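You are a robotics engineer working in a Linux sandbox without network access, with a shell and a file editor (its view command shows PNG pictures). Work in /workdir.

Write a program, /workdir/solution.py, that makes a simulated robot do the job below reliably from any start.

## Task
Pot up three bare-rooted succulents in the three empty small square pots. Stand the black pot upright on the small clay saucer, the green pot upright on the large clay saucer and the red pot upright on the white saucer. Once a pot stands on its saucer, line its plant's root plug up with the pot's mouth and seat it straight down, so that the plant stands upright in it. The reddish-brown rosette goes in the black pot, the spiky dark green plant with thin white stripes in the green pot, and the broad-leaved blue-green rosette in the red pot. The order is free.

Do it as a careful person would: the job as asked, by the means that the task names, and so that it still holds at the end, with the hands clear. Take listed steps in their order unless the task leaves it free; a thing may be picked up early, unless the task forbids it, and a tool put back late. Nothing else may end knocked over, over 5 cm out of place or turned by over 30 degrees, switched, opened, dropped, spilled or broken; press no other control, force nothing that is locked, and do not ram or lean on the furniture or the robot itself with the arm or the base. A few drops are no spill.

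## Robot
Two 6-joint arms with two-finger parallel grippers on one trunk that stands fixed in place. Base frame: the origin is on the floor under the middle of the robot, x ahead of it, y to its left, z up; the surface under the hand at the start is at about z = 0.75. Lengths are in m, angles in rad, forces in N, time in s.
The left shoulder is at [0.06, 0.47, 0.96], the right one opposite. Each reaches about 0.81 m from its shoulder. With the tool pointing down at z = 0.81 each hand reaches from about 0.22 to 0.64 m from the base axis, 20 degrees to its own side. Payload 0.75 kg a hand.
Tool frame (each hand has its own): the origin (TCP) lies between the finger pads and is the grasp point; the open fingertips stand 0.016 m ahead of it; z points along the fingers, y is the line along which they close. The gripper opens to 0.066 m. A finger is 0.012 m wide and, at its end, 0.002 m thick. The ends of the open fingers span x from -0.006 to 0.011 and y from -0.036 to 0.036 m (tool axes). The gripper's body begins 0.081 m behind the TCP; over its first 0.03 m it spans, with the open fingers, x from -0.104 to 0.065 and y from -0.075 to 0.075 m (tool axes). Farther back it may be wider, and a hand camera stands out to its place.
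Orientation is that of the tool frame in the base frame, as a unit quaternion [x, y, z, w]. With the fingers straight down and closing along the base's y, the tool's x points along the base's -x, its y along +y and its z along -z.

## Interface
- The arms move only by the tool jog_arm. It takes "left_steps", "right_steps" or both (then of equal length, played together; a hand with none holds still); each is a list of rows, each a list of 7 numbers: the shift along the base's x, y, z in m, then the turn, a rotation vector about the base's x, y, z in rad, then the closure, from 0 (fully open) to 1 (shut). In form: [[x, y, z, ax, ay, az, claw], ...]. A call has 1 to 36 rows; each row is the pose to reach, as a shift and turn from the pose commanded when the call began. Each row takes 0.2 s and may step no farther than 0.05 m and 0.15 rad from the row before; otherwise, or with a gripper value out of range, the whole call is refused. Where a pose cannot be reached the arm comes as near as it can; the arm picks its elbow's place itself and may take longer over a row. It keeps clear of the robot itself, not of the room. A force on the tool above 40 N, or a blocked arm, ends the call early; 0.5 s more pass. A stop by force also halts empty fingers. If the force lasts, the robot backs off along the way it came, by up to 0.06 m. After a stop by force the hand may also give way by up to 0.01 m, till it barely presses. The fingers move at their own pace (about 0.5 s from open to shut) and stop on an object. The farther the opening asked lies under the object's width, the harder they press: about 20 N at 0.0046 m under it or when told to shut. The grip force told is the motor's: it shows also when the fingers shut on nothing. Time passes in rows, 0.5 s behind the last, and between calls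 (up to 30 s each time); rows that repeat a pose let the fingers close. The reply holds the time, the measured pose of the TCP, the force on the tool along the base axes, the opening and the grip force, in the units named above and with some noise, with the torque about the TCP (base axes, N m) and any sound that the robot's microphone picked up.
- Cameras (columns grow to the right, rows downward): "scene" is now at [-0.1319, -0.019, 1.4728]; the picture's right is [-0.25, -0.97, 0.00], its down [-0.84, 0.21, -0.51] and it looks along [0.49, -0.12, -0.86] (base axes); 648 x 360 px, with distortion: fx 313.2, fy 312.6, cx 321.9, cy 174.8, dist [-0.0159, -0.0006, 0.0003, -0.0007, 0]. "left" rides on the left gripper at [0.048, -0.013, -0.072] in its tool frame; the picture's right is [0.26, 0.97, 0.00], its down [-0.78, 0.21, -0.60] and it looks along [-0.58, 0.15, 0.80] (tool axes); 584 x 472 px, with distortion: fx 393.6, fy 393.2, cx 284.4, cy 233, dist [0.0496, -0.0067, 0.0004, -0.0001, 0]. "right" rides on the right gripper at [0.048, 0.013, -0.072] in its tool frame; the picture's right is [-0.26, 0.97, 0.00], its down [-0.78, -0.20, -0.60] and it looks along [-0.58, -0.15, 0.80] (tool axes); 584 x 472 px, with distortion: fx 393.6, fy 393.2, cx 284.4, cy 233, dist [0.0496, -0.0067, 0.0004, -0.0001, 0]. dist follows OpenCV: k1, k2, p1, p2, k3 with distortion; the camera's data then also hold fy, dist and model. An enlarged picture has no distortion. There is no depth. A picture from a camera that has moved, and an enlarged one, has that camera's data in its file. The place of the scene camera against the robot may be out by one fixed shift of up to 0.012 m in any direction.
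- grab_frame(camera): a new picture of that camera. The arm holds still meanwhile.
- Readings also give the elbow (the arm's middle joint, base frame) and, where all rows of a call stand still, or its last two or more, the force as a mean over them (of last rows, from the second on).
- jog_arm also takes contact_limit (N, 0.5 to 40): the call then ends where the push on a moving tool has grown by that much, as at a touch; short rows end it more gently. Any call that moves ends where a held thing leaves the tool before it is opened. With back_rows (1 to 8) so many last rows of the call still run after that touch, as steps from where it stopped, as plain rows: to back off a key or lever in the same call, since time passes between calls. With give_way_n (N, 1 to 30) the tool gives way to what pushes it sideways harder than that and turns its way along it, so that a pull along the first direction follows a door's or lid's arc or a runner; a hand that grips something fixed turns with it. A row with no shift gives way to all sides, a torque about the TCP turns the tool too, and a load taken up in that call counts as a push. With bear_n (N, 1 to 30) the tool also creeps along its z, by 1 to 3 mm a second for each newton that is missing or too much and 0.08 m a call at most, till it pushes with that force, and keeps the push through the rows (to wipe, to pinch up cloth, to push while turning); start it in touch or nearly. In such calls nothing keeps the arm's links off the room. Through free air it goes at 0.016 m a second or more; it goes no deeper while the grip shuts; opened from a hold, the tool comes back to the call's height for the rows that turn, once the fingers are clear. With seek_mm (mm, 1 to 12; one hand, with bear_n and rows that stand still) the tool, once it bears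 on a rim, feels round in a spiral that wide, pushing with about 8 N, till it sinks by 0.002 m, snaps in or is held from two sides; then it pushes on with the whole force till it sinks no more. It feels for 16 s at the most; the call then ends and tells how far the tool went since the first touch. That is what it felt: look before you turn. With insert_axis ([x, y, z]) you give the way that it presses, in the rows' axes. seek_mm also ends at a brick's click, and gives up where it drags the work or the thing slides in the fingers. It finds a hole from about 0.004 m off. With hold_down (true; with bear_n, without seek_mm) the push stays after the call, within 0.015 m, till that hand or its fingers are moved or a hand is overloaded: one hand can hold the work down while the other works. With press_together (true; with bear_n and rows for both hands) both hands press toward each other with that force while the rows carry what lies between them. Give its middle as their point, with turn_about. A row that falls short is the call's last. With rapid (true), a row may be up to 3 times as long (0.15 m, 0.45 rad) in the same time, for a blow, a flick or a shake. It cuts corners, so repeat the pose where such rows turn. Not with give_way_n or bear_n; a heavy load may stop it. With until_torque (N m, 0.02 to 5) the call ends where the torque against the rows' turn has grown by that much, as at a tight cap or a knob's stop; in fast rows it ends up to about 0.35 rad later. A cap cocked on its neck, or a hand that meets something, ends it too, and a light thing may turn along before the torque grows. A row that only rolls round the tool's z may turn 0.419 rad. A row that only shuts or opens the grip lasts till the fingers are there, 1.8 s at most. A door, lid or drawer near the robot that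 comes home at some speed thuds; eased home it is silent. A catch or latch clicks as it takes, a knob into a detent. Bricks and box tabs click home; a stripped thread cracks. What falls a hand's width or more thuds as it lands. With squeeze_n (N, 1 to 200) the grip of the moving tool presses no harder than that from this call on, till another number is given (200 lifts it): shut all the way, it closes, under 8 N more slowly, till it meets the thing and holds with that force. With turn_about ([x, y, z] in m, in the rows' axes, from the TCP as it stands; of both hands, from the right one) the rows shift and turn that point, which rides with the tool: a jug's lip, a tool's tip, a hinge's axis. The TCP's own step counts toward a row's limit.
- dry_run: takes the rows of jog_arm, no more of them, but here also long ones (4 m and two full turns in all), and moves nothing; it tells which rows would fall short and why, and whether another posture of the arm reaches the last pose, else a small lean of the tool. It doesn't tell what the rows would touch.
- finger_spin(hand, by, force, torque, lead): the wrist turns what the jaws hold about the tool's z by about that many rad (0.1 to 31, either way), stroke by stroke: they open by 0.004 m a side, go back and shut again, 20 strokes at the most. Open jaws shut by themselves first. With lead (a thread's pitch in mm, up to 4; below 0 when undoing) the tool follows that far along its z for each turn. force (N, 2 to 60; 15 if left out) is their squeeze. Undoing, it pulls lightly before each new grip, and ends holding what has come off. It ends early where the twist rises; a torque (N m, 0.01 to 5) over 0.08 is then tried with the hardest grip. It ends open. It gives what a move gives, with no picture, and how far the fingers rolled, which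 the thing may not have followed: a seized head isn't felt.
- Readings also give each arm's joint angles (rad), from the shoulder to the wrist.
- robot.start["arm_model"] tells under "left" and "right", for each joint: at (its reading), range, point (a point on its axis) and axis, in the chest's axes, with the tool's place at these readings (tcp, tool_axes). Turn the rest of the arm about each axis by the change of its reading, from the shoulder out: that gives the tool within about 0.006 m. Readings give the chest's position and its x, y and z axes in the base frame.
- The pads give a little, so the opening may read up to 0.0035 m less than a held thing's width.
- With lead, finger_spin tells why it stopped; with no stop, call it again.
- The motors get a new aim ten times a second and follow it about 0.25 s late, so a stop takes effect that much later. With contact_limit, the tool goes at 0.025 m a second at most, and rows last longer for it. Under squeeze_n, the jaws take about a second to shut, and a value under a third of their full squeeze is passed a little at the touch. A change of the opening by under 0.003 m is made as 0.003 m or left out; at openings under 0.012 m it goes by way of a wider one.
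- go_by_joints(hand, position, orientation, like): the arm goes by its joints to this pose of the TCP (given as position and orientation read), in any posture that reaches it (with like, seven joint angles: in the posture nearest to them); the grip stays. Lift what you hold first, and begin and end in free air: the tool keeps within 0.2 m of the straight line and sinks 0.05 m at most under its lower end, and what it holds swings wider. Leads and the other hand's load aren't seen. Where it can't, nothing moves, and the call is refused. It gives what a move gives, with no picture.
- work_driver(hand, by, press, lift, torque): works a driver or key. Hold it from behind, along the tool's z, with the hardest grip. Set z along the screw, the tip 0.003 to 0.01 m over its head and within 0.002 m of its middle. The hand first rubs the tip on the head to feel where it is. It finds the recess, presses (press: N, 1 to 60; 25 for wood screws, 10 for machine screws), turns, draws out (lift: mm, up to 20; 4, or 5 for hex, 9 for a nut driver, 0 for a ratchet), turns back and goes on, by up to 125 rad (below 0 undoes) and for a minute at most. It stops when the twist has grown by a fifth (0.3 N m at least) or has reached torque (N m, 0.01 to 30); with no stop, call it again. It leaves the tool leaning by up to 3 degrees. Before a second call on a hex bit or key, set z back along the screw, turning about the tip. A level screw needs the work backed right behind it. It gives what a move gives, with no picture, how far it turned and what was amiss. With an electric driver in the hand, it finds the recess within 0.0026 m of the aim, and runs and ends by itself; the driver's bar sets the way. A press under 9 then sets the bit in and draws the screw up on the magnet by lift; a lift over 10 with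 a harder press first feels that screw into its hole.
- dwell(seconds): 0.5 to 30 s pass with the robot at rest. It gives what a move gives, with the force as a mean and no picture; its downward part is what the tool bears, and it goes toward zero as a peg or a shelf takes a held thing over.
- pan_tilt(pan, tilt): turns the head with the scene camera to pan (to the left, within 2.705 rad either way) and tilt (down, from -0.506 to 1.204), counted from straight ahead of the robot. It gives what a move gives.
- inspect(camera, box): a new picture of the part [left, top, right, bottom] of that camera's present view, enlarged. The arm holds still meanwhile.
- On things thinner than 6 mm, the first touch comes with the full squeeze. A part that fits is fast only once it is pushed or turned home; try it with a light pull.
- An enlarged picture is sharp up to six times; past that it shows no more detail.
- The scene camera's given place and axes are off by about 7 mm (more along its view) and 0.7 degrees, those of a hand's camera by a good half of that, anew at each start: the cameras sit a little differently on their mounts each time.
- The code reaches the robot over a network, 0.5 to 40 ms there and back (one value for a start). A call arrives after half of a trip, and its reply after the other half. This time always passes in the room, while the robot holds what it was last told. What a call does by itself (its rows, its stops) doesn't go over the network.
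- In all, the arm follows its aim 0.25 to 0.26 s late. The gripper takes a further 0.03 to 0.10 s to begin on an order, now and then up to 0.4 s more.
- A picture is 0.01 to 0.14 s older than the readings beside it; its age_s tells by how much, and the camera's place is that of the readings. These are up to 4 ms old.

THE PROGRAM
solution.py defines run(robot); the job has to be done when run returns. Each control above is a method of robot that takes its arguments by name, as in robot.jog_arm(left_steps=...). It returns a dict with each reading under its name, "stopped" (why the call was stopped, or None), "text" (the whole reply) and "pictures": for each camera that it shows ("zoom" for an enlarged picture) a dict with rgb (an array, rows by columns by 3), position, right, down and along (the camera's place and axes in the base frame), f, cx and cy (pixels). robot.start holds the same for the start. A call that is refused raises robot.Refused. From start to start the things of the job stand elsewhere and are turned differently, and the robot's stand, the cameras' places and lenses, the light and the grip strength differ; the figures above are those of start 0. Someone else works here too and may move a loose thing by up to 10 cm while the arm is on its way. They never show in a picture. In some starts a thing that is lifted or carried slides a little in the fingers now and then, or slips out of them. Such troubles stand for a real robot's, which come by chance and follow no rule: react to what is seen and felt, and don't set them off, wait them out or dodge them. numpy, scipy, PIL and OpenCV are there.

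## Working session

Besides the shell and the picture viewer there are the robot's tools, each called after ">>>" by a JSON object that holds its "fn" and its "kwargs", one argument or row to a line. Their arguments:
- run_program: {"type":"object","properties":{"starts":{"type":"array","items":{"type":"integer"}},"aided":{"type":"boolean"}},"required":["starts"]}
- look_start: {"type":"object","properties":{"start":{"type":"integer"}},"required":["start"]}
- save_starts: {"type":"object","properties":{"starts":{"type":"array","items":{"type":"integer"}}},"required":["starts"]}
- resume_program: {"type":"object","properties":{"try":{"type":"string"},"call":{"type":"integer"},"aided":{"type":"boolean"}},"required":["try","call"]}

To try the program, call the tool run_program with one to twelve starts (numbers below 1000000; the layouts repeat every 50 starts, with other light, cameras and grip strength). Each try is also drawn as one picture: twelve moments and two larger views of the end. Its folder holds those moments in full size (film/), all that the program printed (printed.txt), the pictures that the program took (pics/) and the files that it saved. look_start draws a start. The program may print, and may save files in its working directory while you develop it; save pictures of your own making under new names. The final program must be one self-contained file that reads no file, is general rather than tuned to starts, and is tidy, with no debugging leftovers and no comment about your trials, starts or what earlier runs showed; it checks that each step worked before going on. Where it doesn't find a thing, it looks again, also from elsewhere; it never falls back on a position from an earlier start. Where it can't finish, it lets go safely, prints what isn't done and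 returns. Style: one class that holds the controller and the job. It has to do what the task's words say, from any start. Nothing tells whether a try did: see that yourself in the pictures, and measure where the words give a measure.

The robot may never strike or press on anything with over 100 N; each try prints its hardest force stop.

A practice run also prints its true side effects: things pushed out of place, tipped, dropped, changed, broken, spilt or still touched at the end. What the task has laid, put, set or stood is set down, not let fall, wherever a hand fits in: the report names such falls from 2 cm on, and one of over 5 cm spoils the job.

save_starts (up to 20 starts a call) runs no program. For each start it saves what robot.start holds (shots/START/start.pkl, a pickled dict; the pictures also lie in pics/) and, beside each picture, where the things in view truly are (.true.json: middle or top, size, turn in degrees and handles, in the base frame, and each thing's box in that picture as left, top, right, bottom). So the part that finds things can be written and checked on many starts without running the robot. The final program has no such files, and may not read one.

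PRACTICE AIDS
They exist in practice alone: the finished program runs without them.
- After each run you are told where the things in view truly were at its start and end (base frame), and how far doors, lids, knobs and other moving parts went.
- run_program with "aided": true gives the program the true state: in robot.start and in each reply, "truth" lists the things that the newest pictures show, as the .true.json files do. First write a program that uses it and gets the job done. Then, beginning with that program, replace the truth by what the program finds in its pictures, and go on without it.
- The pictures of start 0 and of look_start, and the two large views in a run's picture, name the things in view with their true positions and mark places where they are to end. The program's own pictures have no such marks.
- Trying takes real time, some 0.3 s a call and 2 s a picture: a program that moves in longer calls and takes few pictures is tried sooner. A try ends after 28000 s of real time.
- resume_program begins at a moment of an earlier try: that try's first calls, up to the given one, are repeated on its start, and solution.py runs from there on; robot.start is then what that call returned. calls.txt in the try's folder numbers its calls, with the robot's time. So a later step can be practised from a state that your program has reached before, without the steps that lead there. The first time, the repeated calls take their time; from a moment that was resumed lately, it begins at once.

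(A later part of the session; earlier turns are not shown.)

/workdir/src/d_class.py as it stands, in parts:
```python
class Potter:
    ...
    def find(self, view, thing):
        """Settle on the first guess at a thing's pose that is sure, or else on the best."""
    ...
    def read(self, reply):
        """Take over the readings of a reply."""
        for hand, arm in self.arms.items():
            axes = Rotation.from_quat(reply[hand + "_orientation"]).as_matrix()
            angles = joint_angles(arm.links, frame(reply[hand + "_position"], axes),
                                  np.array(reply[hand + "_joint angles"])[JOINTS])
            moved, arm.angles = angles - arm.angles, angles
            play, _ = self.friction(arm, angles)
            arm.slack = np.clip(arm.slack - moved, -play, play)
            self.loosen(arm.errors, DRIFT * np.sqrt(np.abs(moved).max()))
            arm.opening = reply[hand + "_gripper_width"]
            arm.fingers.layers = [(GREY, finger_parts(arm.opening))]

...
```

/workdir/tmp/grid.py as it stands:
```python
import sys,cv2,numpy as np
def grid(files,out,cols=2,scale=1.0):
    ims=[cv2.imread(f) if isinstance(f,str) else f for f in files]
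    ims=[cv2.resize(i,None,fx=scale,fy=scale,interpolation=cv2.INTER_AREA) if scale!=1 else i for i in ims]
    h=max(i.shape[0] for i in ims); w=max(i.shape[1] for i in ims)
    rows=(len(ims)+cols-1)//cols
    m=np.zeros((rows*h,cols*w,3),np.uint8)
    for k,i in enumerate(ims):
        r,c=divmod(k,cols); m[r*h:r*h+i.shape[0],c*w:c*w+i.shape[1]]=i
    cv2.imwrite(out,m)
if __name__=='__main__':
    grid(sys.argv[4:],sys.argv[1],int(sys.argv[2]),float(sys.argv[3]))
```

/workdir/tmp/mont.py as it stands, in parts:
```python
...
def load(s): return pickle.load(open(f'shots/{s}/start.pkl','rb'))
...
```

View /workdir/runs/045_start202/film.png

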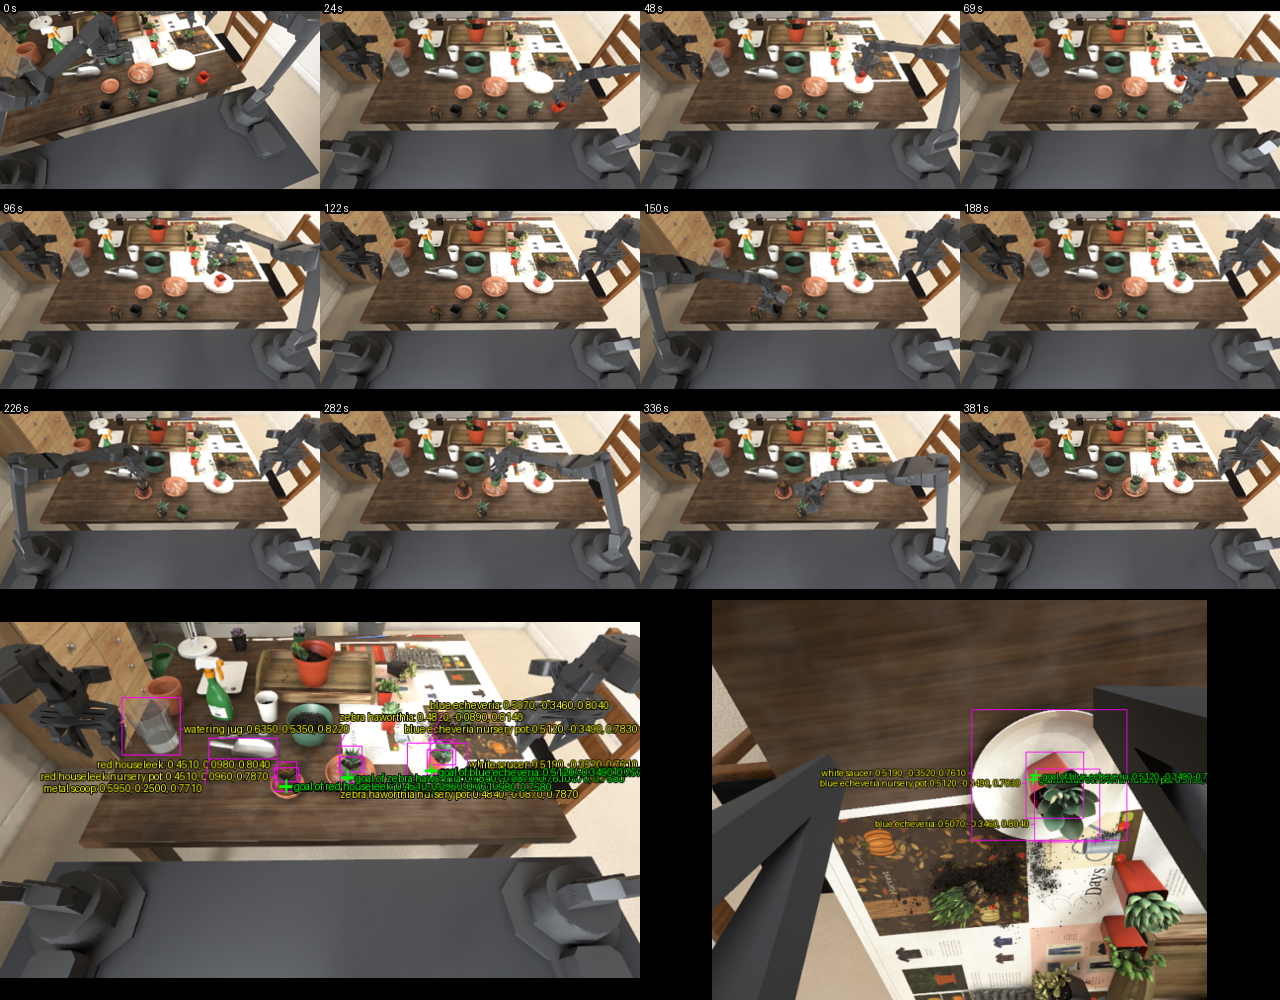

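```bash
cd /workdir; cat runs/045_start202/printed.txt; python3 dev/lg.py 045_start202 0 225 m | grep -v "^[0-9]* [LR] \[-\?[0-9]\.[0-9]* -\?[0-9]\.[0-9]* -\?[0-9]*\.[0-9]*\]" | cut -c1-170
```

```text
3 SURVEY
4 L [-23.8 427.8 45. ] err [-0.9 -1.6 -2.4 0. 0.5 0.2] w 66.0
14 FOUND wS[9.3 0.8 0.0|0] lS[8.8 1.4 -0.2|0] sS[8.8 2.0 0.0|0] rP[9.1 -0.1 0.1|-1] gP[8.7 0.5 0.1|0] bP[8.6 1.5 0.1|-0] ECH[8.2 0 0|-1] HAW[9.7 1.8 0|-0] HOU[9.0 2.1 0|-
14 PICK rP right cost 0.21 side 0 pitch 0.05 rel yaw 5 [0.333, -0.41, 0.779] yaw 18.0 tilt 0 foot 0.75
15 R [-118. -52.8 -188.9] err [0.4 0. -2.2 -0.1 0.4 -0.2] w 66.0
18 R [22.3 10. -34.2] err [-0.9 -0.4 -0.8 -0. 0.1 0.2] w 66.0
20 R [1.3 0.9 -8. ] err [-0. -0.4 0.3 0. 0. 0. ] w 66.0
22 R [1. 0.6 -22. ] err [0.2 0.3 1. 0.2 0.1 -0.1] w 66.0
24 GRIP 1.0 46.9
26 PLACE rP right cost 0.21 side 0 pitch 0.05 rel yaw 7 [0.331, -0.41, 0.793] yaw 18.0 tilt 0 foot 0.764
28 R [202. -0.2 0.2] err [-1.2 1.2 -1.4 0.2 0.2 0.3] w 46.9
31 R [-14.6 58.2 -9.9] err [0.8 -0.2 0.1 -0.4 0. -0.1] w 46.9
40 RELEASE [0.514, -0.354, 0.788] yaw 16.0 tilt 8 foot 0.755
41 GRIP 0 66.0
42 PLACED rP right cost 0.21 side 0 pitch 0.05 rel yaw 1 [0.51, -0.353, 0.783] yaw 25.0 tilt 0 foot 0.754
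42 SURVEY
43 R [-195.2 -81.7 178.2] err [1.1 1. 2.3 -0. -0.7 0.1] w 66.0
46 FOUND wS[7.3 -4.2 0|0] lS[8.3 -3.4 -0.2|0] sS[9.2 -2.6 0.0|0] rP[9.0 -4.6 -1.1|-1|t1/0] gP[7.9 -3.3 0.1|-0] bP[9.1 -2.3 0.1|-1] ECH[6.5 -3.8 0|-1] HAW[9.4 -2.0 0|-1] H
46 PICK ECH right cost 0.14 side 135 pitch 0.05 rel yaw 12 [0.305, -0.272, 0.797] yaw -84.0 tilt 0 foot 0.75
47 R [-34.6 141.1 -119.4] err [-0.1 -1.5 -0.7 -0.2 0.3 -0.5] w 66.0
50 R [21.7 27.7 -37.7] err [-1.1 -1.2 -1.3 -0. 0.5 -0. ] w 66.0
58 GRIP 1.0 48.8
60 PLACE ECH right cost 0.14 side 135 pitch 0.05 rel yaw 14 [0.304, -0.274, 0.811] yaw -82.0 tilt 0 foot 0.764
62 R [223.1 -33.4 33.6] err [-0.5 1.5 -2.1 -0.2 -0.2 0.2] w 48.8
64 R [-22.7 -59.8 -0.3] err [1.6 0.6 1.7 0.3 -0.2 -0.3] w 48.8
70 R [0.5 0.6 -14. ] err [-0. 0.5 -0.6 -0.1 0.1 0. ] w 48.8
73 RELEASE [0.508, -0.348, 0.807] yaw -153.0 tilt 2 foot 0.758
74 GRIP 0 65.8
75 PLACED ECH right cost 0.14 side 135 pitch 0.05 rel yaw -34 [0.507, -0.346, 0.804] yaw -154.0 tilt 0 foot 0.757
75 SURVEY
76 R [-186.7 -77.2 122.8] err [0.9 0.1 2. -0. -0.6 -0.4] w 65.8
79 FOUND wS[6.5 -6.2 -0.3|0] lS[8.5 -5.0 -0.2|0] sS[10.3 -4.0 0.0|0] rP[7.8 -6.7 -1.0|-1|t1/0] gP[8.1 -4.1 0.0|-0] bP[10.3 -3.0 0.1|-1] ECH[7.4 -6.0 -1.2|-1|t1/0] HAW[10.
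79 PICK bP left cost 0.31 side 180 pitch 0.25 rel yaw -65 [0.307, 0.126, 0.779] yaw 152.0 tilt 0 foot 0.75
81 L [15.5 -273.3 -163.6] err [-1.3 2.6 -1.4 0.3 0.5 0.1] w 66.0
84 L [-28.9 -41.3 -29.7] err [1.1 -0.4 0.5 -0.1 -0. -0.3] w 66.0
93 GRIP 1.0 46.7
95 PLACE bP left cost 0.31 side 180 pitch 0.25 rel yaw -67 [0.309, 0.126, 0.794] yaw 152.0 tilt 0 foot 0.765
97 L [97.3 -75.5 1.5] err [0.1 -0.2 -0.5 0.3 -0.3 -0.1] w 46.7
100 L [40. 50.8 -2.8] err [-0.8 -1.6 -1.1 0.2 0.2 0. ] w 46.7
109 RELEASE [0.449, 0.096, 0.79] yaw -132.0 tilt 1 foot 0.76
110 GRIP 0 65.8
111 PLACED bP left cost 0.31 side 180 pitch 0.25 rel yaw 0 [0.45, 0.097, 0.787] yaw -132.0 tilt 0 foot 0.758
111 SURVEY
113 L [-112.3 335.7 170.8] err [-0. -1.9 -0.1 0.1 0.1 -0.1] w 65.8
116 FOUND wS[5.7 -5.1 -0.3|0] lS[4.6 -4.1 -0.1|0] sS[4.8 -3.2 -0.5|0|t1/0] rP[7.1 -5.7 -1.2|0|t1/0] gP[4.4 -5.1 0|0] bP[5.7 -3.7 0|0|t1/0] ECH[6.9 -5.3 -1.4|-1|t1/0] HAW[
116 PICK HOU left cost 0.32 side 177 pitch 0.25 rel yaw 47 [0.293, 0.235, 0.793] yaw -174.0 tilt 0 foot 0.75
117 L [-89.6 -206.9 -134.7] err [1.6 2.2 1.7 -0. -0.2 0.3] w 65.8
120 L [35.8 -3.5 -31.8] err [-1.7 -0.3 -0.3 0.4 -0. -0.1] w 65.8
127 GRIP 1.0 49.9
129 PLACE HOU left cost 0.32 side 177 pitch 0.25 rel yaw 48 [0.292, 0.238, 0.806] yaw -175.0 tilt 0 foot 0.763
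131 L [119.4 -175.4 16.9] err [0.5 0.2 -1.3 0. 0.4 0.2] w 49.9
134 L [39.8 43.3 -2.1] err [0.4 -1.3 1. -0. -0. -0.3] w 49.9
135 L [-0.4 1.3 -11. ] err [0.7 0.2 -1.2 -0.3 -0.1 0.1] w 49.9
139 L [0.5 -1.7 1. ] err [-0.4 -0.1 -1.1 0. 0.1 0.1] w 49.9
147 L [-0. -0.2 -5. ] err [-0.9 -0.5 -0.7 -0.3 -0.1 -0. ] w 49.9
147 RELEASE [0.45, 0.098, 0.807] yaw 137.0 tilt 2 foot 0.763
148 GRIP 0 66.0
149 L [-11.1 12. 65.2] err [1.5 0.6 1.1 0.3 -0.1 0.1] w 66.0
149 PLACED HOU left cost 0.32 side 177 pitch 0.25 rel yaw -1 [0.451, 0.098, 0.804] yaw 137.0 tilt 0 foot 0.761
149 SURVEY
150 L [-109.1 326.3 131.1] err [-0.5 -0.1 0.4 -0.2 -0. -0. ] w 66.0
153 FOUND wS[5.6 -4.8 -0.3|0] lS[3.9 -3.8 -0.1|0] sS[3.8 -3.0 -0.4|0|t1/0] rP[7.0 -5.5 -1.3|0|t1/0] gP[3.8 -5.2 0|0] bP[4.7 -2.8 -0.4|-0|t1/0] ECH[6.9 -5.1 -1.5|-1|t1/0] 
153 PICK gP right cost 0.41 side 0 pitch 0.25 rel yaw 1 [0.3, -0.112, 0.779] yaw 56.0 tilt 0 foot 0.75
154 R [-50.7 281.5 -167.7] err [-0.7 -2.8 -1.3 -0.6 0.3 0.3] w 65.8
157 R [23.5 38.8 -30.1] err [0.2 -0.5 0.1 0.3 -0.1 0.2] w 65.8
163 GRIP 1.0 46.9
165 PLACE gP right cost 0.41 side 0 pitch 0.25 rel yaw 1 [0.3, -0.111, 0.796] yaw 56.0 tilt 0 foot 0.767
167 R [143.9 69.9 -0.2] err [-1.1 -0.5 -2.9 -0.3 0.1 0.1] w 46.9
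170 R [40.6 -46.5 -9.5] err [-0.3 1. -0.8 0.2 -0.1 -0.4] w 46.9
173 R [0.7 0.2 -9. ] err [-0.2 -1.2 -0.6 -0.1 0.2 0.3] w 46.9
176 R [-1. 0.1 -7. ] err [0.5 0.1 1.2 0. -0.2 -0.3] w 46.9
176 RELEASE [0.484, 087, 0.787] yaw 41.0 tilt 1 foot 0.758
177 GRIP 0 66.0
178 PLACED gP right cost 0.41 side 0 pitch 0.25 rel yaw -0 [0.484, 087, 0.787] yaw 41.0 tilt 0 foot 0.758
178 SURVEY
180 R [-151. -343.2 167.4] err [-0.4 1.1 -0.3 0.1 -0.3 0.3] w 66.0
183 FOUND wS[5.5 -4.5 -0.1|0] lS[4.1 -3.3 -0.4|0|t1/0] sS[4.2 -2.6 -0.4|0|t1/0] rP[7.1 -5.3 -1.3|0|t1/0] gP[5.1 -3.6 -0.6|1|t1/0] bP[5.1 -2.4 -0.3|-0|t1/0] ECH[6.9 -5.0 -
183 PICK HAW right cost 0.76 side 176 pitch 0.45 rel yaw 45 [0.308, 011, 0.803] yaw -70 tilt 0 foot 0.75
185 R [-2.3 344.9 -128.4] err [-0.6 -2.6 -1.9 -0.2 0.4 -0.1] w 66.0
188 R [-12.8 46. -24.8] err [1.4 1.6 0.1 0.1 -0.3 -0.1] w 66.0
191 R [1. 0.7 2. ] err [0. -1. 0.6 -0.1 0.2 0.3] w 66.0
198 R [-6. 17.9 -41.8] err [-0. -1.3 -2.6 -0.1 0.2 0.2] w 66.0
203 GRIP 1.0 33.1
205 PLACE HAW right cost 0.76 side 176 pitch 0.45 rel yaw 50 [0.308, 008, 0.819] yaw -65.0 tilt 1 foot 0.766
207 R [128.7 -14. 65.5] err [-1.8 0.8 -2.6 -0.2 -0.1 -0.2] w 32.9
210 R [35.8 -52.4 -2.3] err [0.1 1. 2. -0. -0.1 0.1] w 32.9
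211 R [-0.1 -1. -12. ] err [0.5 0.4 -3.1 -0.1 0. -0. ] w 32.9
214 R [-1.6 -0.8 -6. ] err [0.1 -0.9 -0.3 -0.1 0.1 -0.1] w 32.9
219 R [0.5 -0.2 -6. ] err [0.6 -0.8 0.5 -0.3 -0.3 0. ] w 32.9
219 RELEASE [0.482, 089, 0.816] yaw -138.0 tilt 1 foot 0.762
220 GRIP 0 66.0
221 R [-32.2 -22.5 76.4] err [0.7 1.2 3.9 0.5 -0.5 0. ] w 66.0
221 PLACED HAW right cost 0.76 side 176 pitch 0.45 rel yaw -3 [0.482, 089, 0.814] yaw -138.0 tilt 0 foot 0.761
221 SURVEY
222 R [-109.2 -324.4 104.1] err [-1.3 0.9 -2.3 0.5 0.1 0. ] w 66.0
225 FOUND wS[5.4 -4.4 -0.1|0] lS[4.3 -3.3 -0.6|0] sS[4.0 -2.4 0.1|0|t1/0] rP[7.0 -5.2 -1.3|-0|t1/0] gP[5.1 -3.8 -0.3|1|t1/0] bP[5.4 -2.1 -0.8|-0|t1/0] ECH[6.9 -4.9 -1.5|-
```

```bash
cd /workdir; ls runs/045_start202/pics | grep scene | grep png | tr '\n' ' '; ls runs/045_start202/film; cat runs/045_start202/printed.txt; python3 - <<'E'
import glob,cv2,numpy as np
f=sorted(glob.glob('/workdir/runs/045_start202/pics/*scene.png'))
ims=[cv2.imread(x) for x in f]
print(f)
a,b=ims[1],ims[-1]
d=np.abs(cv2.GaussianBlur(a,(0,0),1).astype(int)-cv2.GaussianBlur(b,(0,0),1)).max(2).astype(np.uint8)
out=np.vstack([cv2.resize(x[:200],None,fx=2.6,fy=2.6,interpolation=cv2.INTER_CUBIC) for x in (a,b,cv2.cvtColor(np.clip(d.astype(int)*4,0,255).astype(np.uint8),cv2.COLOR_GRAY2BGR))])
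cv2.imwrite('/workdir/tmp/g.png',out)
E
```

```text
000_scene.png 006_scene.png 053_scene.png 094_scene.png 138_scene.png 179_scene.png 212_scene.png 258_scene.png 00_0s.png
01_24s.png
02_48s.png
03_69s.png
04_96s.png
05_122s.png
06_150s.png
07_188s.png
08_226s.png
09_282s.png
10_336s.png
11_381s.png
['/workdir/runs/045_start202/pics/000_scene.png', '/workdir/runs/045_start202/pics/006_scene.png', '/workdir/runs/045_start202/pics/053_scene.png', '/workdir/runs/045_start202/pics/094_scene.png', '/workdir/runs/045_start202/pics/138_scene.png', '/workdir/runs/045_start202/pics/179_scene.png', '/workdir/runs/045_start202/pics/212_scene.png', '/workdir/runs/045_start202/pics/258_scene.png']
```

View /workdir/tmp/g.png

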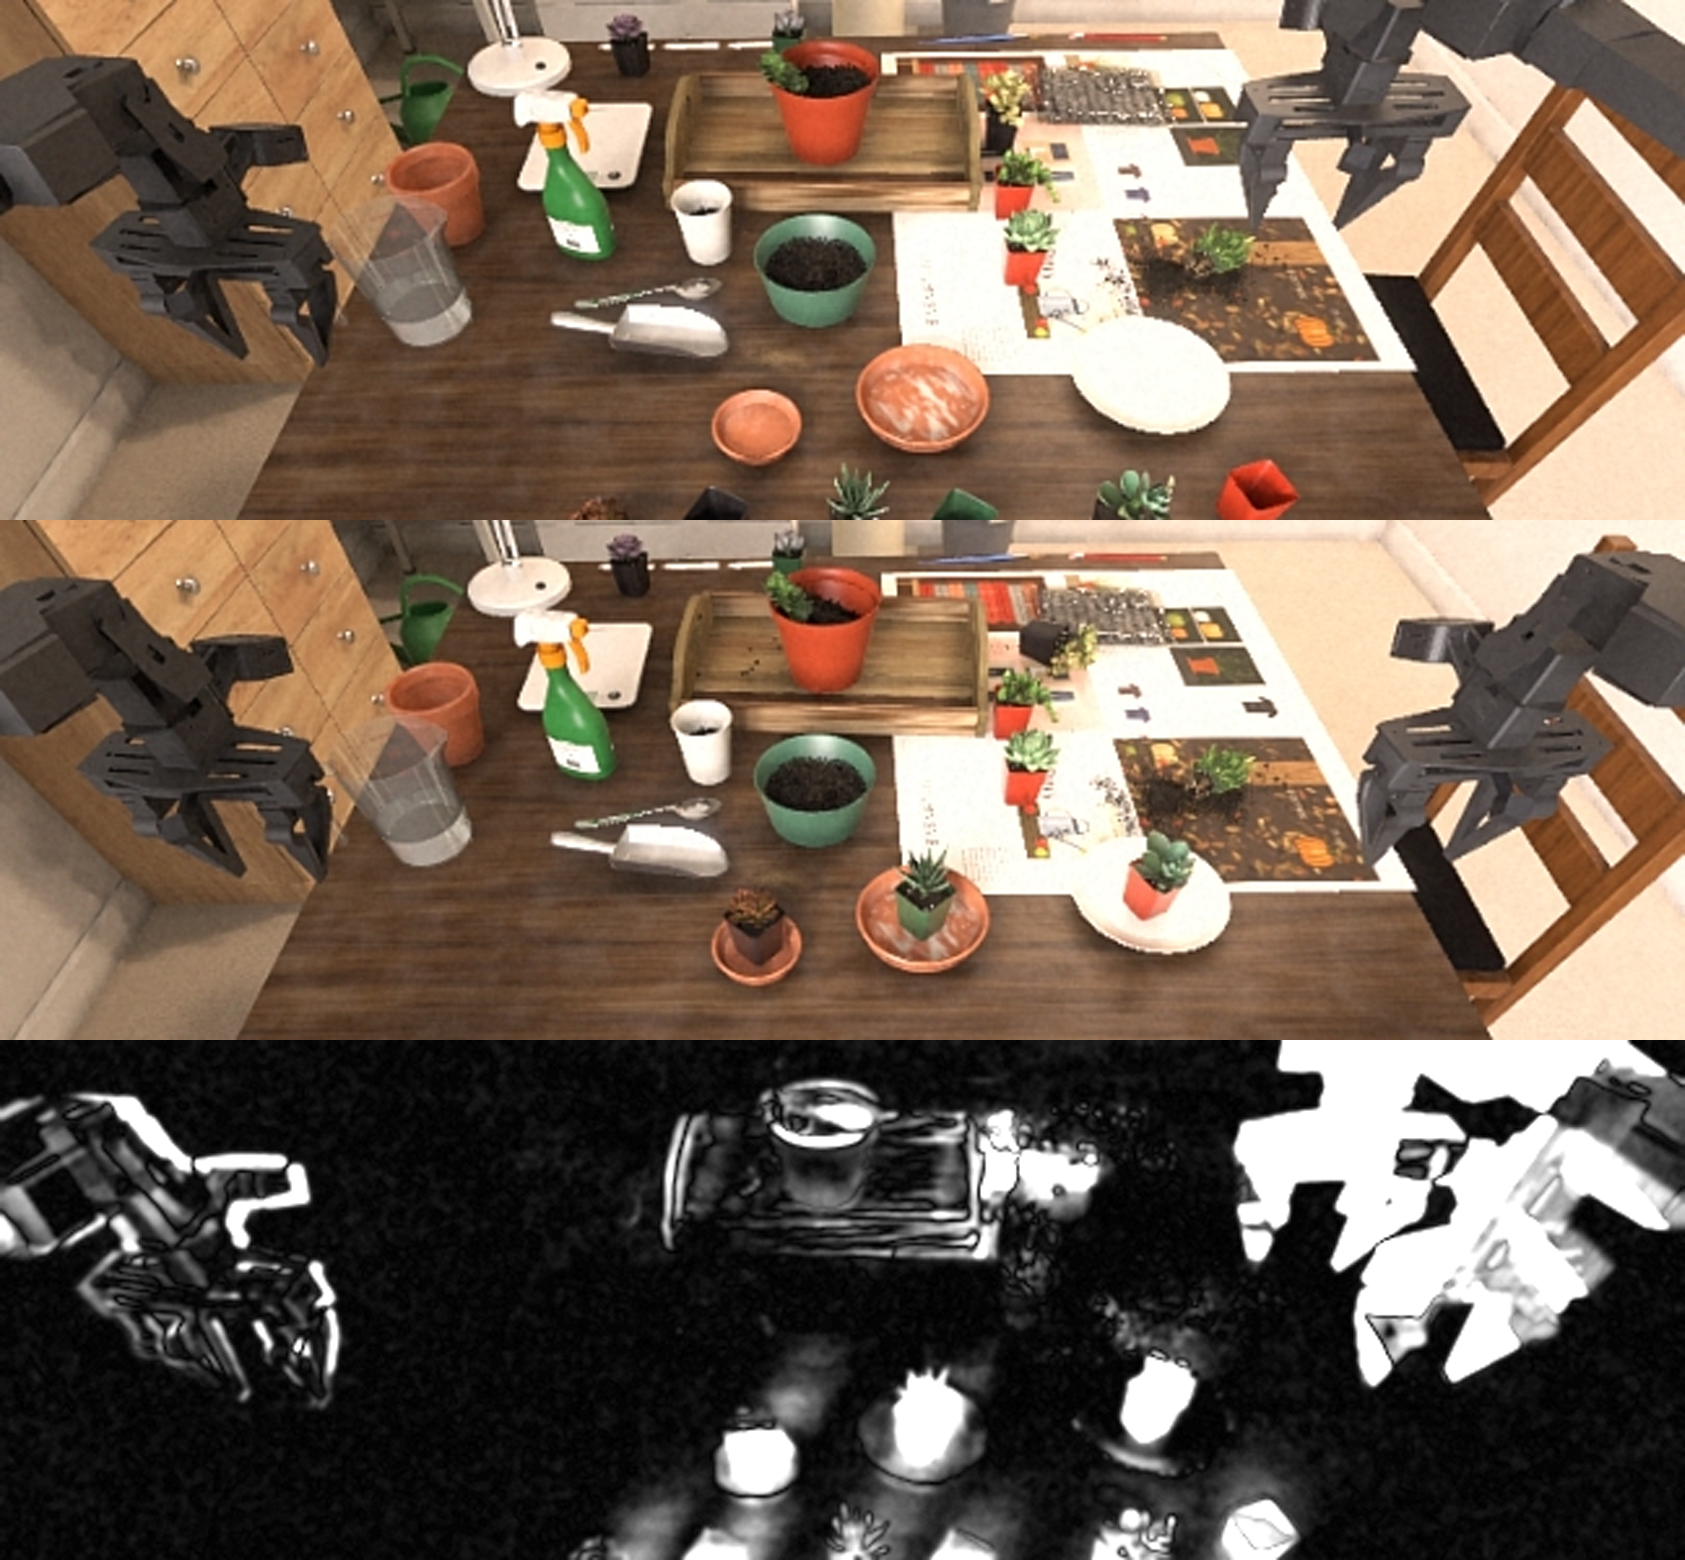

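```bash
cd /workdir; python3 - <<'E'
import glob,cv2,numpy as np,pickle
f=sorted(glob.glob('/workdir/runs/045_start202/pics/*scene.png'))[1:]
ims=[cv2.imread(x)[:110,230:450] for x in f]
film=sorted(glob.glob('/workdir/runs/045_start202/film/*.png'))[1:]
print(cv2.imread(film[0]).shape)
fi=[]
for x in film:
    im=cv2.imread(x); im=cv2.resize(im,(648,360)); im=im[:110,230:450].copy(); cv2.putText(im,x.split('/')[-1],(2,105),0,.4,(255,255,0)); fi.append(im)
for im,x in zip(ims,f): cv2.putText(im,x.split('/')[-1],(2,105),0,.4,(0,255,255))
al=ims+fi; al+= [al[0]*0]*(-len(al)%3)
out=np.vstack([np.hstack(al[k:k+3]) for k in range(0,len(al),3)])
cv2.imwrite('tmp/g.png',cv2.resize(out,None,fx=2.2,fy=2.2,interpolation=cv2.INTER_CUBIC))
start,rec=pickle.load(open('runs/045_start202/tap.pkl','rb'))
mx=max((q[h+'_position'][0],k,h) for k,(n,kw,q) in enumerate(rec) for h in('left','right') if h+'_position' in q); print('max x',mx)
for k,(n,kw,q) in enumerate(rec):
    t=q.get('text','')
    for w in ('sound','heard','thud','click'):
        if w in t: print(k+1,n,q.get('time_s'),t[t.find(w)-60:t.find(w)+80].replace('\n',' '))
E
```

```text
(400, 640, 3)
max x (0.5399, 61, 'right')
```

View /workdir/tmp/g.png

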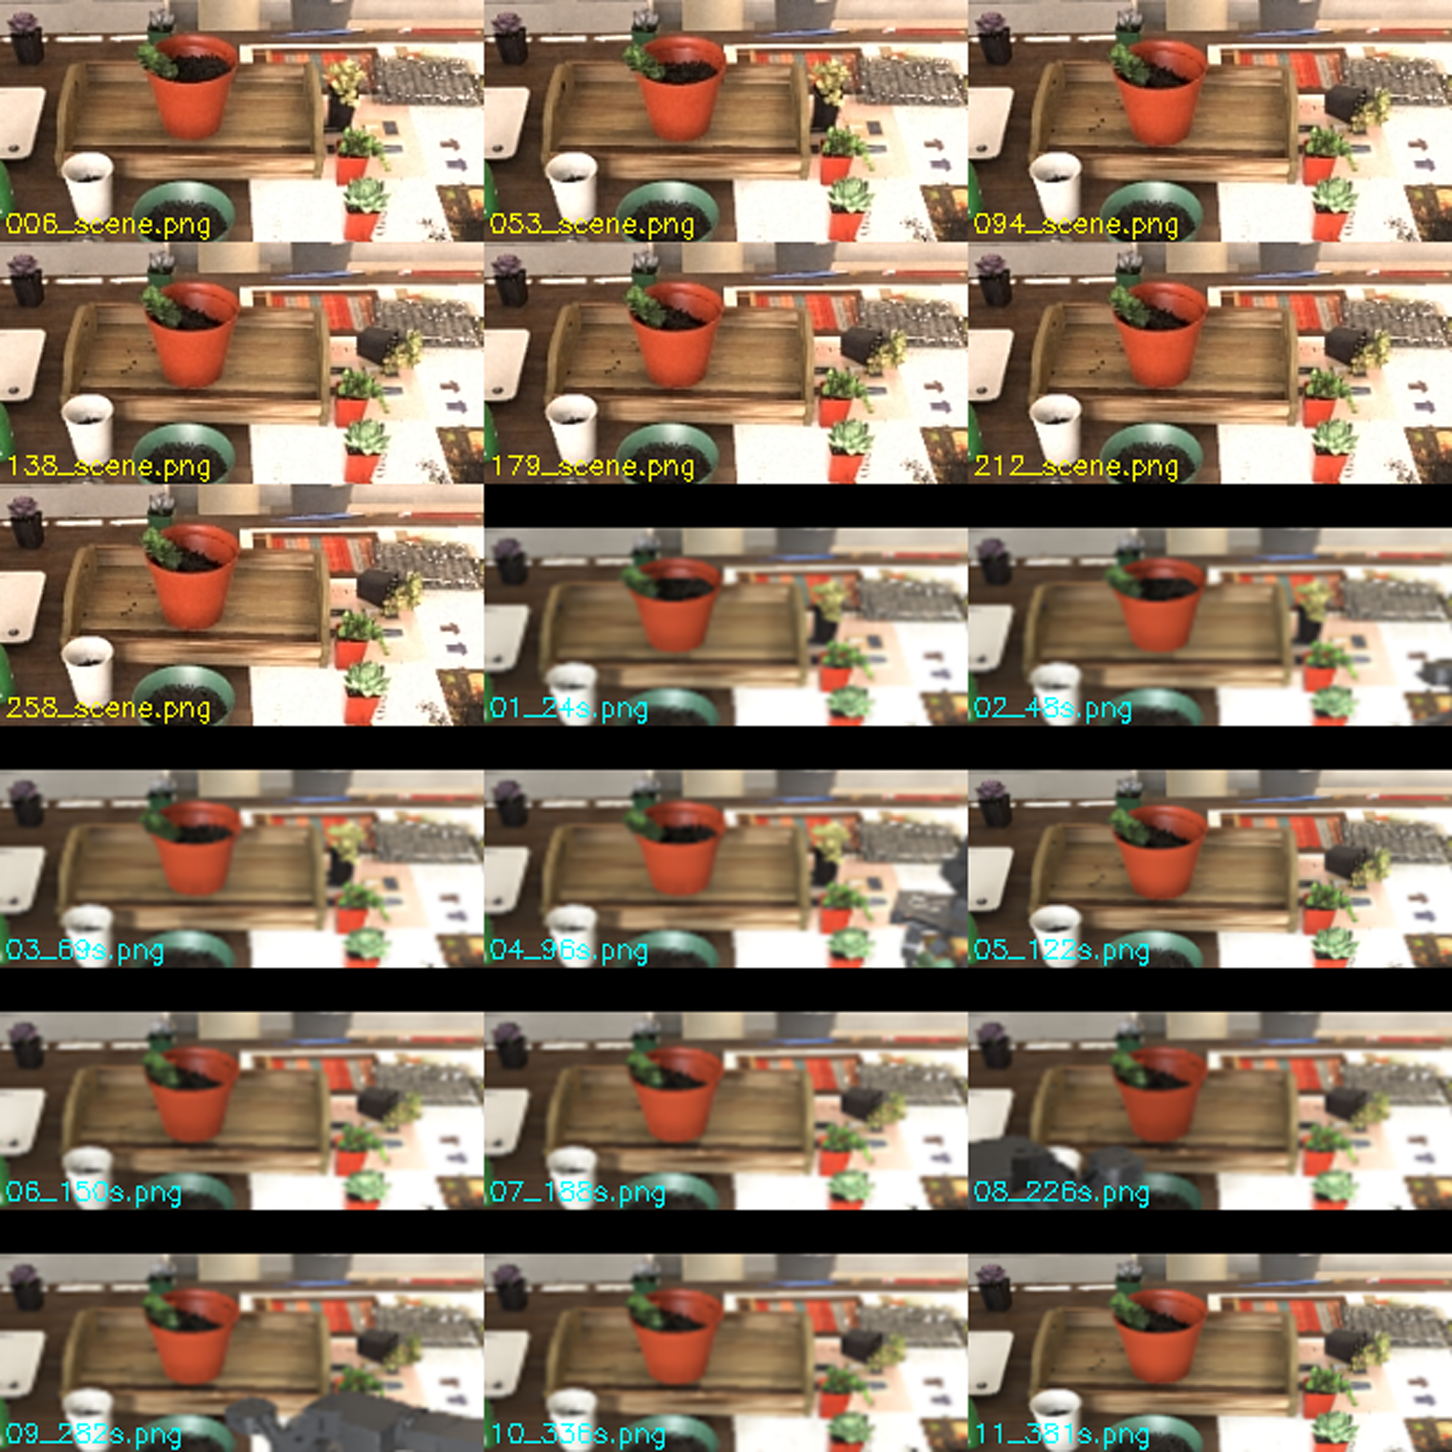

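```bash
cd /workdir; python3 dev/lg.py 045_start202 24 43 vm | cut -c1-200; python3 dev/lg.py 045_start202 60 78 vm | cut -c1-200; sed -n 60,78p runs/045_start202/calls.txt | tr '\n' ';'; python3 - <<'E'
import pickle
start,rec=pickle.load(open('/workdir/runs/045_start202/tap.pkl','rb'))
for k in range(58,77):
    n,kw,q=rec[k]
    if n=='jog_arm': print(k+1,q['time_s'],q['right_wrist_force'],q['right_elbow'],q['left_position'], [x for x in q if 'sound' in x])
print(rec[72][2]['text'])
E
```

```text
24 GRIP 1.0 46.9
25 R [0. 0. 15.] err [-1.6 0.3 -0.9 -0. 0.1 0.3] w 46.9
26 r: F 24 0.92 ; wS 130 0.94 [3.9 -4.6 -0.2|0]; rP 130 0.85 [3.9 -3.9 0.2|0]; rP? 130 0.85 [4.0 -3.9 0.2|0]
26 PLACE rP right cost 0.21 side 0 pitch 0.05 rel yaw 7 [0.331, -0.41, 0.793] yaw 18.0 tilt 0 foot 0.764
27 R [0. 0. 30.] err [0.1 -0.8 -0.2 -0.2 -0. -0.2] w 46.9
28 R [202. -0.2 0.2] err [-1.2 1.2 -1.4 0.2 0.2 0.3] w 46.9
29 R [1.2 -1.2 0.3] err [0.7 -0.3 -0.3 0.1 0. -0.1] w 46.9
30 r: F 25 0.86 ; wS 4 0.00 [3.9 -4.6 -0.2|0]; rP 131 0.62 [5.0 -5.9 0|0]; rP? 133 0.61 [5.4 -6.0 -0.1|-0|t1/0]
31 R [-14.6 58.2 -9.9] err [0.8 -0.2 0.1 -0.4 0. -0.1] w 46.9
32 r: F 25 0.87 ; wS 27 0.95 [4.1 -4.4 -0.2|0]; rP 132 0.60 [4.5 -3.8 -0.2|0|t0/1]; rP? 143 0.54 [6.2 -3.2 -1.0|0|t2/1]
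33 s: wS 193 0.89 [4.0 -4.2 -0.3|0]; rP 94 0.90 [5.4 -4.8 -0.4|-0|t0/1]
34 R [0.3 -0.7 -8.6] err [-1.2 -0.4 -1.6 -0. 0.3 -0.1] w 46.9
35 R [1.2 0.4 1.6] err [1.6 0.1 1.8 0.2 -0.5 0.2] w 46.9
36 R [-1.6 -0.1 -1.8] err [1.5 0.2 1.7 -0.1 -0.4 0. ] w 46.9
37 R [-1.5 -0.2 -1.7] err [-2.9 -0.2 -2.5 -0.2 0.6 0. ] w 46.9
38 r: F 25 0.88 ; wS 11 0.00 [4.5 -4.6 -0.3|0]; rP 136 0.56 [5.1 -4.8 0.3|-0|t1/2]; rP? 144 0.60 [14.1 -3.0 -3.8|-2|t7/2]
39 R [1.5 -0.9 -7.8] err [-0. 0.5 -0.7 0. 0.2 0. ] w 46.9
40 R [0. -0.5 -5.3] err [0.6 -0.3 0.4 0.1 -0.3 0.1] w 46.9
40 RELEASE [0.514, -0.354, 0.788] yaw 16.0 tilt 8 foot 0.755
41 GRIP 0 66.0
42 R [3.3 0. 37.4] err [-0.1 -0.8 -0.2 -0.3 0.3 0.1] w 66.0
42 PLACED rP right cost 0.21 side 0 pitch 0.05 rel yaw 1 [0.51, -0.353, 0.783] yaw 25.0 tilt 0 foot 0.754
42 SURVEY
43 R [-195.2 -81.7 178.2] err [1.1 1. 2.3 -0. -0.7 0.1] w 66.0

60 r: F 17 0.94 ; wS 1 0.00 [7.1 -4.3 0|0]
60 PLACE ECH right cost 0.14 side 135 pitch 0.05 rel yaw 14 [0.304, -0.274, 0.811] yaw -82.0 tilt 0 foot 0.764
61 R [0. 0. 40.] err [0.7 -0.9 -0.1 -0.1 -0.1 -0.4] w 48.8
62 R [223.1 -33.4 33.6] err [-0.5 1.5 -2.1 -0.2 -0.2 0.2] w 48.8
63 r: F 17 0.96 ; rP 35 0.77 [8.4 -4.8 -1.1|-1|t1/0]; wS 7 0.00 [6.9 -4.3 -0.1|0]
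64 R [-22.7 -59.8 -0.3] err [1.6 0.6 1.7 0.3 -0.2 -0.3] w 48.8
65 R [-1.6 -0.6 -11.7] err [-0.3 -0.1 -0.5 -0. 0.4 -0. ] w 48.8
66 r: F 20 0.85 ; wS 22 0.48 [6.9 -4.2 0.0|0]
67 s: wS 191 0.91 [7.1 -4.4 -0.3|0]; rP 134 0.90 [8.5 -4.5 -1.0|-0|t1/0]
68 R [0.7 0.5 -6.8] err [-0.4 -0.7 0.1 -0.2 0.1 -0.1] w 48.8
69 r: F 20 0.75 ; wS 25 0.57 [7.1 -4.4 -0.4|0]
70 R [0.5 0.6 -14. ] err [-0. 0.5 -0.6 -0.1 0.1 0. ] w 48.8
71 r: F 18 1.00 ; wS 32 0.53 [7.1 -4.4 -0.4|0]
72 R [0.1 -0.4 -37.5] err [-0.4 -0. 0.3 -0.1 0. 0.5] w 48.8
73 R [0.4 0. -6.3] err [-0.4 -0.4 -0.4 0.2 0.1 -0.2] w 48.8
73 RELEASE [0.508, -0.348, 0.807] yaw -153.0 tilt 2 foot 0.758
74 GRIP 0 65.8
75 R [-4.5 -1.5 78.1] err [0.2 0.7 0.2 0.4 -0.5 -0.1] w 65.8
75 PLACED ECH right cost 0.14 side 135 pitch 0.05 rel yaw -34 [0.507, -0.346, 0.804] yaw -154.0 tilt 0 foot 0.757
75 SURVEY
76 R [-186.7 -77.2 122.8] err [0.9 0.1 2. -0. -0.6 -0.4] w 65.8
77 s: wS 191 0.69 [7.1 -4.4 -0.4|0]; lS 204 0.95 [8.4 -3.1 -0.2|0]; sS 138 0.99 [9.7 -2.2 0.0|0]
78 s: rP 106 0.95 [7.9 -5.9 -1.1|-0|t1/0]; rP 106 0.95 [7.9 -5.9 -1.1|-0|t1/0]
78 s77: gP 188 0.78 [8.0 -3.5 0.0|-0]; bP 188 0.91 [10 -2.3 0.0|-1]
60 86.8 s grab_frame;61 90.5 s jog_arm;62 96.1 s jog_arm;63 96.1 s grab_frame;64 100.4 s jog_arm;65 101.9 s jog_arm;66 102.0 s grab_frame;67 102.5 s inspect;68 104.3 s jog_arm;69 104.3 s grab_frame;70 106.6 s jog_arm;71 106.6 s grab_frame;72 110.1 s jog_arm;73 111.8 s jog_arm;74 114.2 s jog_arm;75 117.7 s jog_arm;76 121.9 s jog_arm;77 121.9 s grab_frame;78 122.3 s inspect;59 86.8 [-1.8, -0.1, -10.8] [0.1431, -0.408, 1.2479] [0.3263, 0.44, 1.0293] []
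61 90.5 [-1.7, -1.2, -10.5] [0.122, -0.4239, 1.256] [0.3263, 0.44, 1.0294] []
62 96.1 [-21.5, -6.7, -3.6] [0.2569, -0.402, 1.1839] [0.3263, 0.44, 1.0295] []
64 100.4 [19.0, 6.0, -2.7] [0.234, -0.43, 1.208] [0.3263, 0.44, 1.0296] []
65 101.9 [4.3, 1.3, 4.7] [0.238, -0.4288, 1.206] [0.3263, 0.44, 1.0296] []
68 104.3 [3.9, 0.4, 5.0] [0.2392, -0.4288, 1.2051] [0.3262, 0.44, 1.0297] []
70 106.6 [4.2, 0.6, 4.0] [0.2441, -0.4269, 1.2011] [0.3262, 0.4401, 1.0297] []
72 110.1 [4.6, 1.3, 5.3] [0.257, -0.424, 1.1901] [0.3262, 0.4401, 1.0297] []
73 111.8 [1.6, 1.3, 5.3] [0.26, -0.4241, 1.187] [0.3261, 0.4403, 1.0295] []
74 114.2 [1.9, 0.7, 1.6] [0.26, -0.4241, 1.187] [0.3261, 0.4403, 1.0295] []
75 117.7 [-1.4, -0.8, -9.3] [0.228, -0.432, 1.2131] [0.3261, 0.4403, 1.0295] []
76 121.9 [13.2, 1.6, 2.7] [0.0309, -0.4731, 1.264] [0.3261, 0.4403, 1.0296] []
time_s: 111.8
left_position: [0.3261, 0.4403, 1.0295]
left_orientation: [0.052, 0.999, -0.001, 0.002]
left_wrist_force: [0.6, -0.7, -0.2]
left_wrist_torque: [-0.04, 0.01, -0.02]
left_gripper_width: 0.066
left_finger_force: 0.1
left_joint angles: [0.112, -0.297, 0.0, 1.984, 0.002, 1.452, 0.007]
left_elbow: [0.0291, 0.4731, 1.2639]
right_position: [0.5179, -0.3592, 0.8312]
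right_orientation: [0.185, 0.982, 0.025, 0.018]
right_wrist_force: [1.6, 1.3, 5.3]
right_wrist_torque: [0.03, 0.34, -0.02]
right_gripper_width: 0.0488
right_finger_force: 18.9
right_joint angles: [0.225, 0.538, 0.0, 1.583, 0.038, 0.969, 0.576]
right_elbow: [0.26, -0.4241, 1.187]
right joints allow a turn about the tool's z of: [2.443, -3.491]
chest position: [-0.0001, 0.0001, 0.9601]
chest axes: [[1.0, 0.0, 0.0], [0.0, 1.0, 0.0], [0.0, 0.0, 1.0]]
head pan, tilt: [0.0, 0.93]
```

```bash
cd /workdir; python3 tmp/grid.py tmp/g.png 2 1.4 runs/045_start202/v026.jpg runs/045_start202/v030.jpg runs/045_start202/v032.jpg runs/045_start202/v038.jpg; python3 tmp/t20.py '042*' '039*' rP gP bP 2>&1 | tail -30; cat tmp/t20.py
```

```text
70 rP s90 p0.25 w47 drop  0 tilt  6 | insert - |  -1   4  -2 |   1   0   0 end tilt 4  estdrop 0.0 tips -13.1
70 rP s0 p0.25 w47 drop  1 tilt  1 | insert - |  -1  -1   1 |   0   0   0 end tilt 0  estdrop 0.2 tips -14.8
71 rP s90 p0.25 w47 drop  0 tilt  2 | insert - |  -1   0  -1 |   0   0   0 end tilt 0  estdrop -1.0 tips -15.5
72 rP s90 p0.25 w46 drop  1 tilt  2 | insert - |   0   0   1 |   0   0   0 end tilt 0  estdrop 0.3 tips -13.6
73 rP s180 p0.05 w47 drop  1 tilt  1 | insert - |  -1  -1   1 |   0   0   0 end tilt 0  estdrop 0.9 tips -12.1
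74 rP s270 p0.05 w47 drop  0 tilt  2 | insert - |   0   0   0 |   0   0   0 end tilt 0  estdrop -0.5 tips -14.5
63 gP s90 p0.45 w47 drop  0 tilt  1 | insert - |   0   0   0 |   0   0   0 end tilt 0  estdrop -0.3 tips -15.8
64 gP s90 p0.25 w47 drop  0 tilt  2 | insert - |   0  -1   0 |   0   0   0 end tilt 0  estdrop -0.5 tips -15.2
65 gP s270 p0.25 w47 drop  0 tilt  1 | insert - |   0   0   0 |   0   0   0 end tilt 0  estdrop 0.5 tips -16.6
66 gP s90 p0.60 w48 drop  0 tilt  1 | insert - |  -1   0   0 |   0   0   0 end tilt 0  estdrop 0.8 tips -15.0
67 gP s270 p0.25 w47 drop  0 tilt  1 | insert - |   0   1   0 |   0   0   0 end tilt 0  estdrop -1.7 tips -15.2
68 gP s0 p0.25 w47 drop  1 tilt  2 | insert - |   0  -1   1 |   0   0   0 end tilt 0  estdrop 0.6 tips -15.7
69 gP s90 p0.60 w47 drop  0 tilt  1 | insert - |   0   0   0 |   0   0   0 end tilt 0  estdrop -0.1 tips -15.4
70 gP s270 p0.45 w46 drop  0 tilt  1 | insert - |   0   0   0 |   0   0   0 end tilt 0  estdrop -0.9 tips -21.7
71 gP s90 p0.45 w47 drop  0 tilt  1 | insert - |   0   0   0 |   0   0   0 end tilt 0  estdrop 0.4 tips -14.7
72 gP s90 p0.45 w46 drop  0 tilt  1 | insert - |   0  -1   0 |   0   0   0 end tilt 0  estdrop -0.8 tips -13.6
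73 gP s90 p0.25 w47 drop  0 tilt  1 | insert - |   1   0   0 |   0   0   0 end tilt 0  estdrop -0.1 tips -16.4
74 gP s90 p0.25 w46 drop  0 tilt  1 | insert - |   1   0   0 |   0   0   0 end tilt 0  estdrop 0.9 tips -19.7
63 bP s0 p0.05 w46 drop  0 tilt  1 | insert - |   0   0   0 |   0   0   0 end tilt 0  estdrop 1.2 tips -20.3
64 bP s270 p0.05 w48 drop  0 tilt  1 | insert - |   1   0   0 |   0   0   0 end tilt 0  estdrop 0.9 tips -9.0
65 bP s270 p0.25 w47 drop  0 tilt  1 | insert - |   0   0   0 |   0   0   0 end tilt 0  estdrop 2.3 tips -10.1
66 bP s270 p0.05 w47 drop  0 tilt  2 | insert - |   1   0   0 |   0   0   0 end tilt 0  estdrop 2.2 tips -11.8
67 bP s270 p0.05 w47 drop  0 tilt  1 | insert - |   0   0   0 |   0   0   0 end tilt 0  estdrop 0.3 tips -11.9
68 bP s270 p0.05 w46 drop  1 tilt  1 | insert - |   0   0   0 |   0   0   0 end tilt 0  estdrop -1.1 tips -16.8
69 bP s270 p0.25 w47 drop  1 tilt  1 | insert - |  -1   2   1 |   0   0   0 end tilt 0  estdrop -1.8 tips -15.6
70 bP s270 p0.05 w47 drop  0 tilt  2 | insert - |   0   1   0 |   0   0   0 end tilt 0  estdrop 0.7 tips -10.8
71 bP s0 p0.25 w46 drop  1 tilt  1 | insert - |   0   0   0 |   0   0   0 end tilt 0  estdrop -1.7 tips -18.2
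72 bP s270 p0.05 w47 drop  1 tilt  0 | insert - |   0   0   0 |   0   0   0 end tilt 0  estdrop -0.3 tips -13.8
73 bP s270 p0.05 w47 drop  0 tilt  1 | insert - |   1   0  -1 |   0   0   0 end tilt 0  estdrop 1.8 tips -11.6
74 bP s180 p0.05 w46 drop  0 tilt  2 | insert - |   0   1   0 |   0   0   0 end tilt 0  estdrop -0.8 tips -16.2
"""what happens at each release: change of the support and thing by the opening and by the retreat"""
import sys,glob,pickle,re,numpy as np
N={'bP':'red houseleek nursery pot','gP':'zebra haworthia nursery pot','rP':'blue echeveria nursery pot','HOU':'red houseleek','HAW':'zebra haworthia','ECH':'blue echeveria'}
S={'black pot':'bP','green pot':'gP','red pot':'rP','reddish rosette':'HOU','spiky plant':'HAW','blue-green rosette':'ECH'}
SUP={'HOU':'bP','HAW':'gP','ECH':'rP'}
rows=[]
for run in sorted(glob.glob('/workdir/runs/'+sys.argv[1])):
    st,calls=pickle.load(open(run+'/tap.pkl','rb')); L=open(run+'/log.txt').read().split('\n')
    def tr(n,k):
        t=[t for t in calls[n-1][2].get('truth',[]) if t['name']==N[k]]
        return np.r_[np.array(t[0]['centre'][:2])*1e3,t[0]['foot_top_z'][0]*1e3,t[0]['yaw'],t[0]['tilt']] if t else np.full(5,np.nan)
    for i,l in enumerate(L):
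        m=re.match(r'(\d+) PLACED (.*?) (left|right) cost \S+ side (\d+) pitch (\S+)',l)
        if not m: continue
        k=S[m[2]]; e=int(m[1]); a=[int(x.split()[0]) for x in L[:i] if ' RELEASE' in x][-1]
        o=SUP.get(k,k); f=lambda v:'%3.0f %3.0f %3.0f'%(v[0],v[1],v[3])
        g=[n for n in range(a+1,e+1) if calls[n-1][0]=='jog_arm']
        first=[int(x.split()[0]) for x in L[:i] if ' PLACE ' in x][-1]
        p0=[tr(n,o) for n in range(first,a+1) if np.isfinite(tr(n,o)[0])]
        rows.append((k,'%s %s s%s p%s w%.0f drop %2.0f tilt %2.0f | insert %s | '%(run[-2:],k,m[4],m[5],calls[a-1][2][m[3]+'_gripper_width']*1e3,tr(a,k)[2]-tr(e,k)[2],tr(a,k)[4],f(tr(a,o)-p0[0]) if k in SUP else '-')+' | '.join(f(tr(n,o)-tr(q,o)) for q,n in zip([a]+g,g))+' end tilt %.0f'%tr(e,k)[4]+' '+[x for x in L[:i] if ' RELEASE' in x][-1].split('}')[-1].replace('None','')[-24:]))
for k in (sys.argv[2:] or N):
    for kk,r in rows:
        if kk==k: print(r)
```

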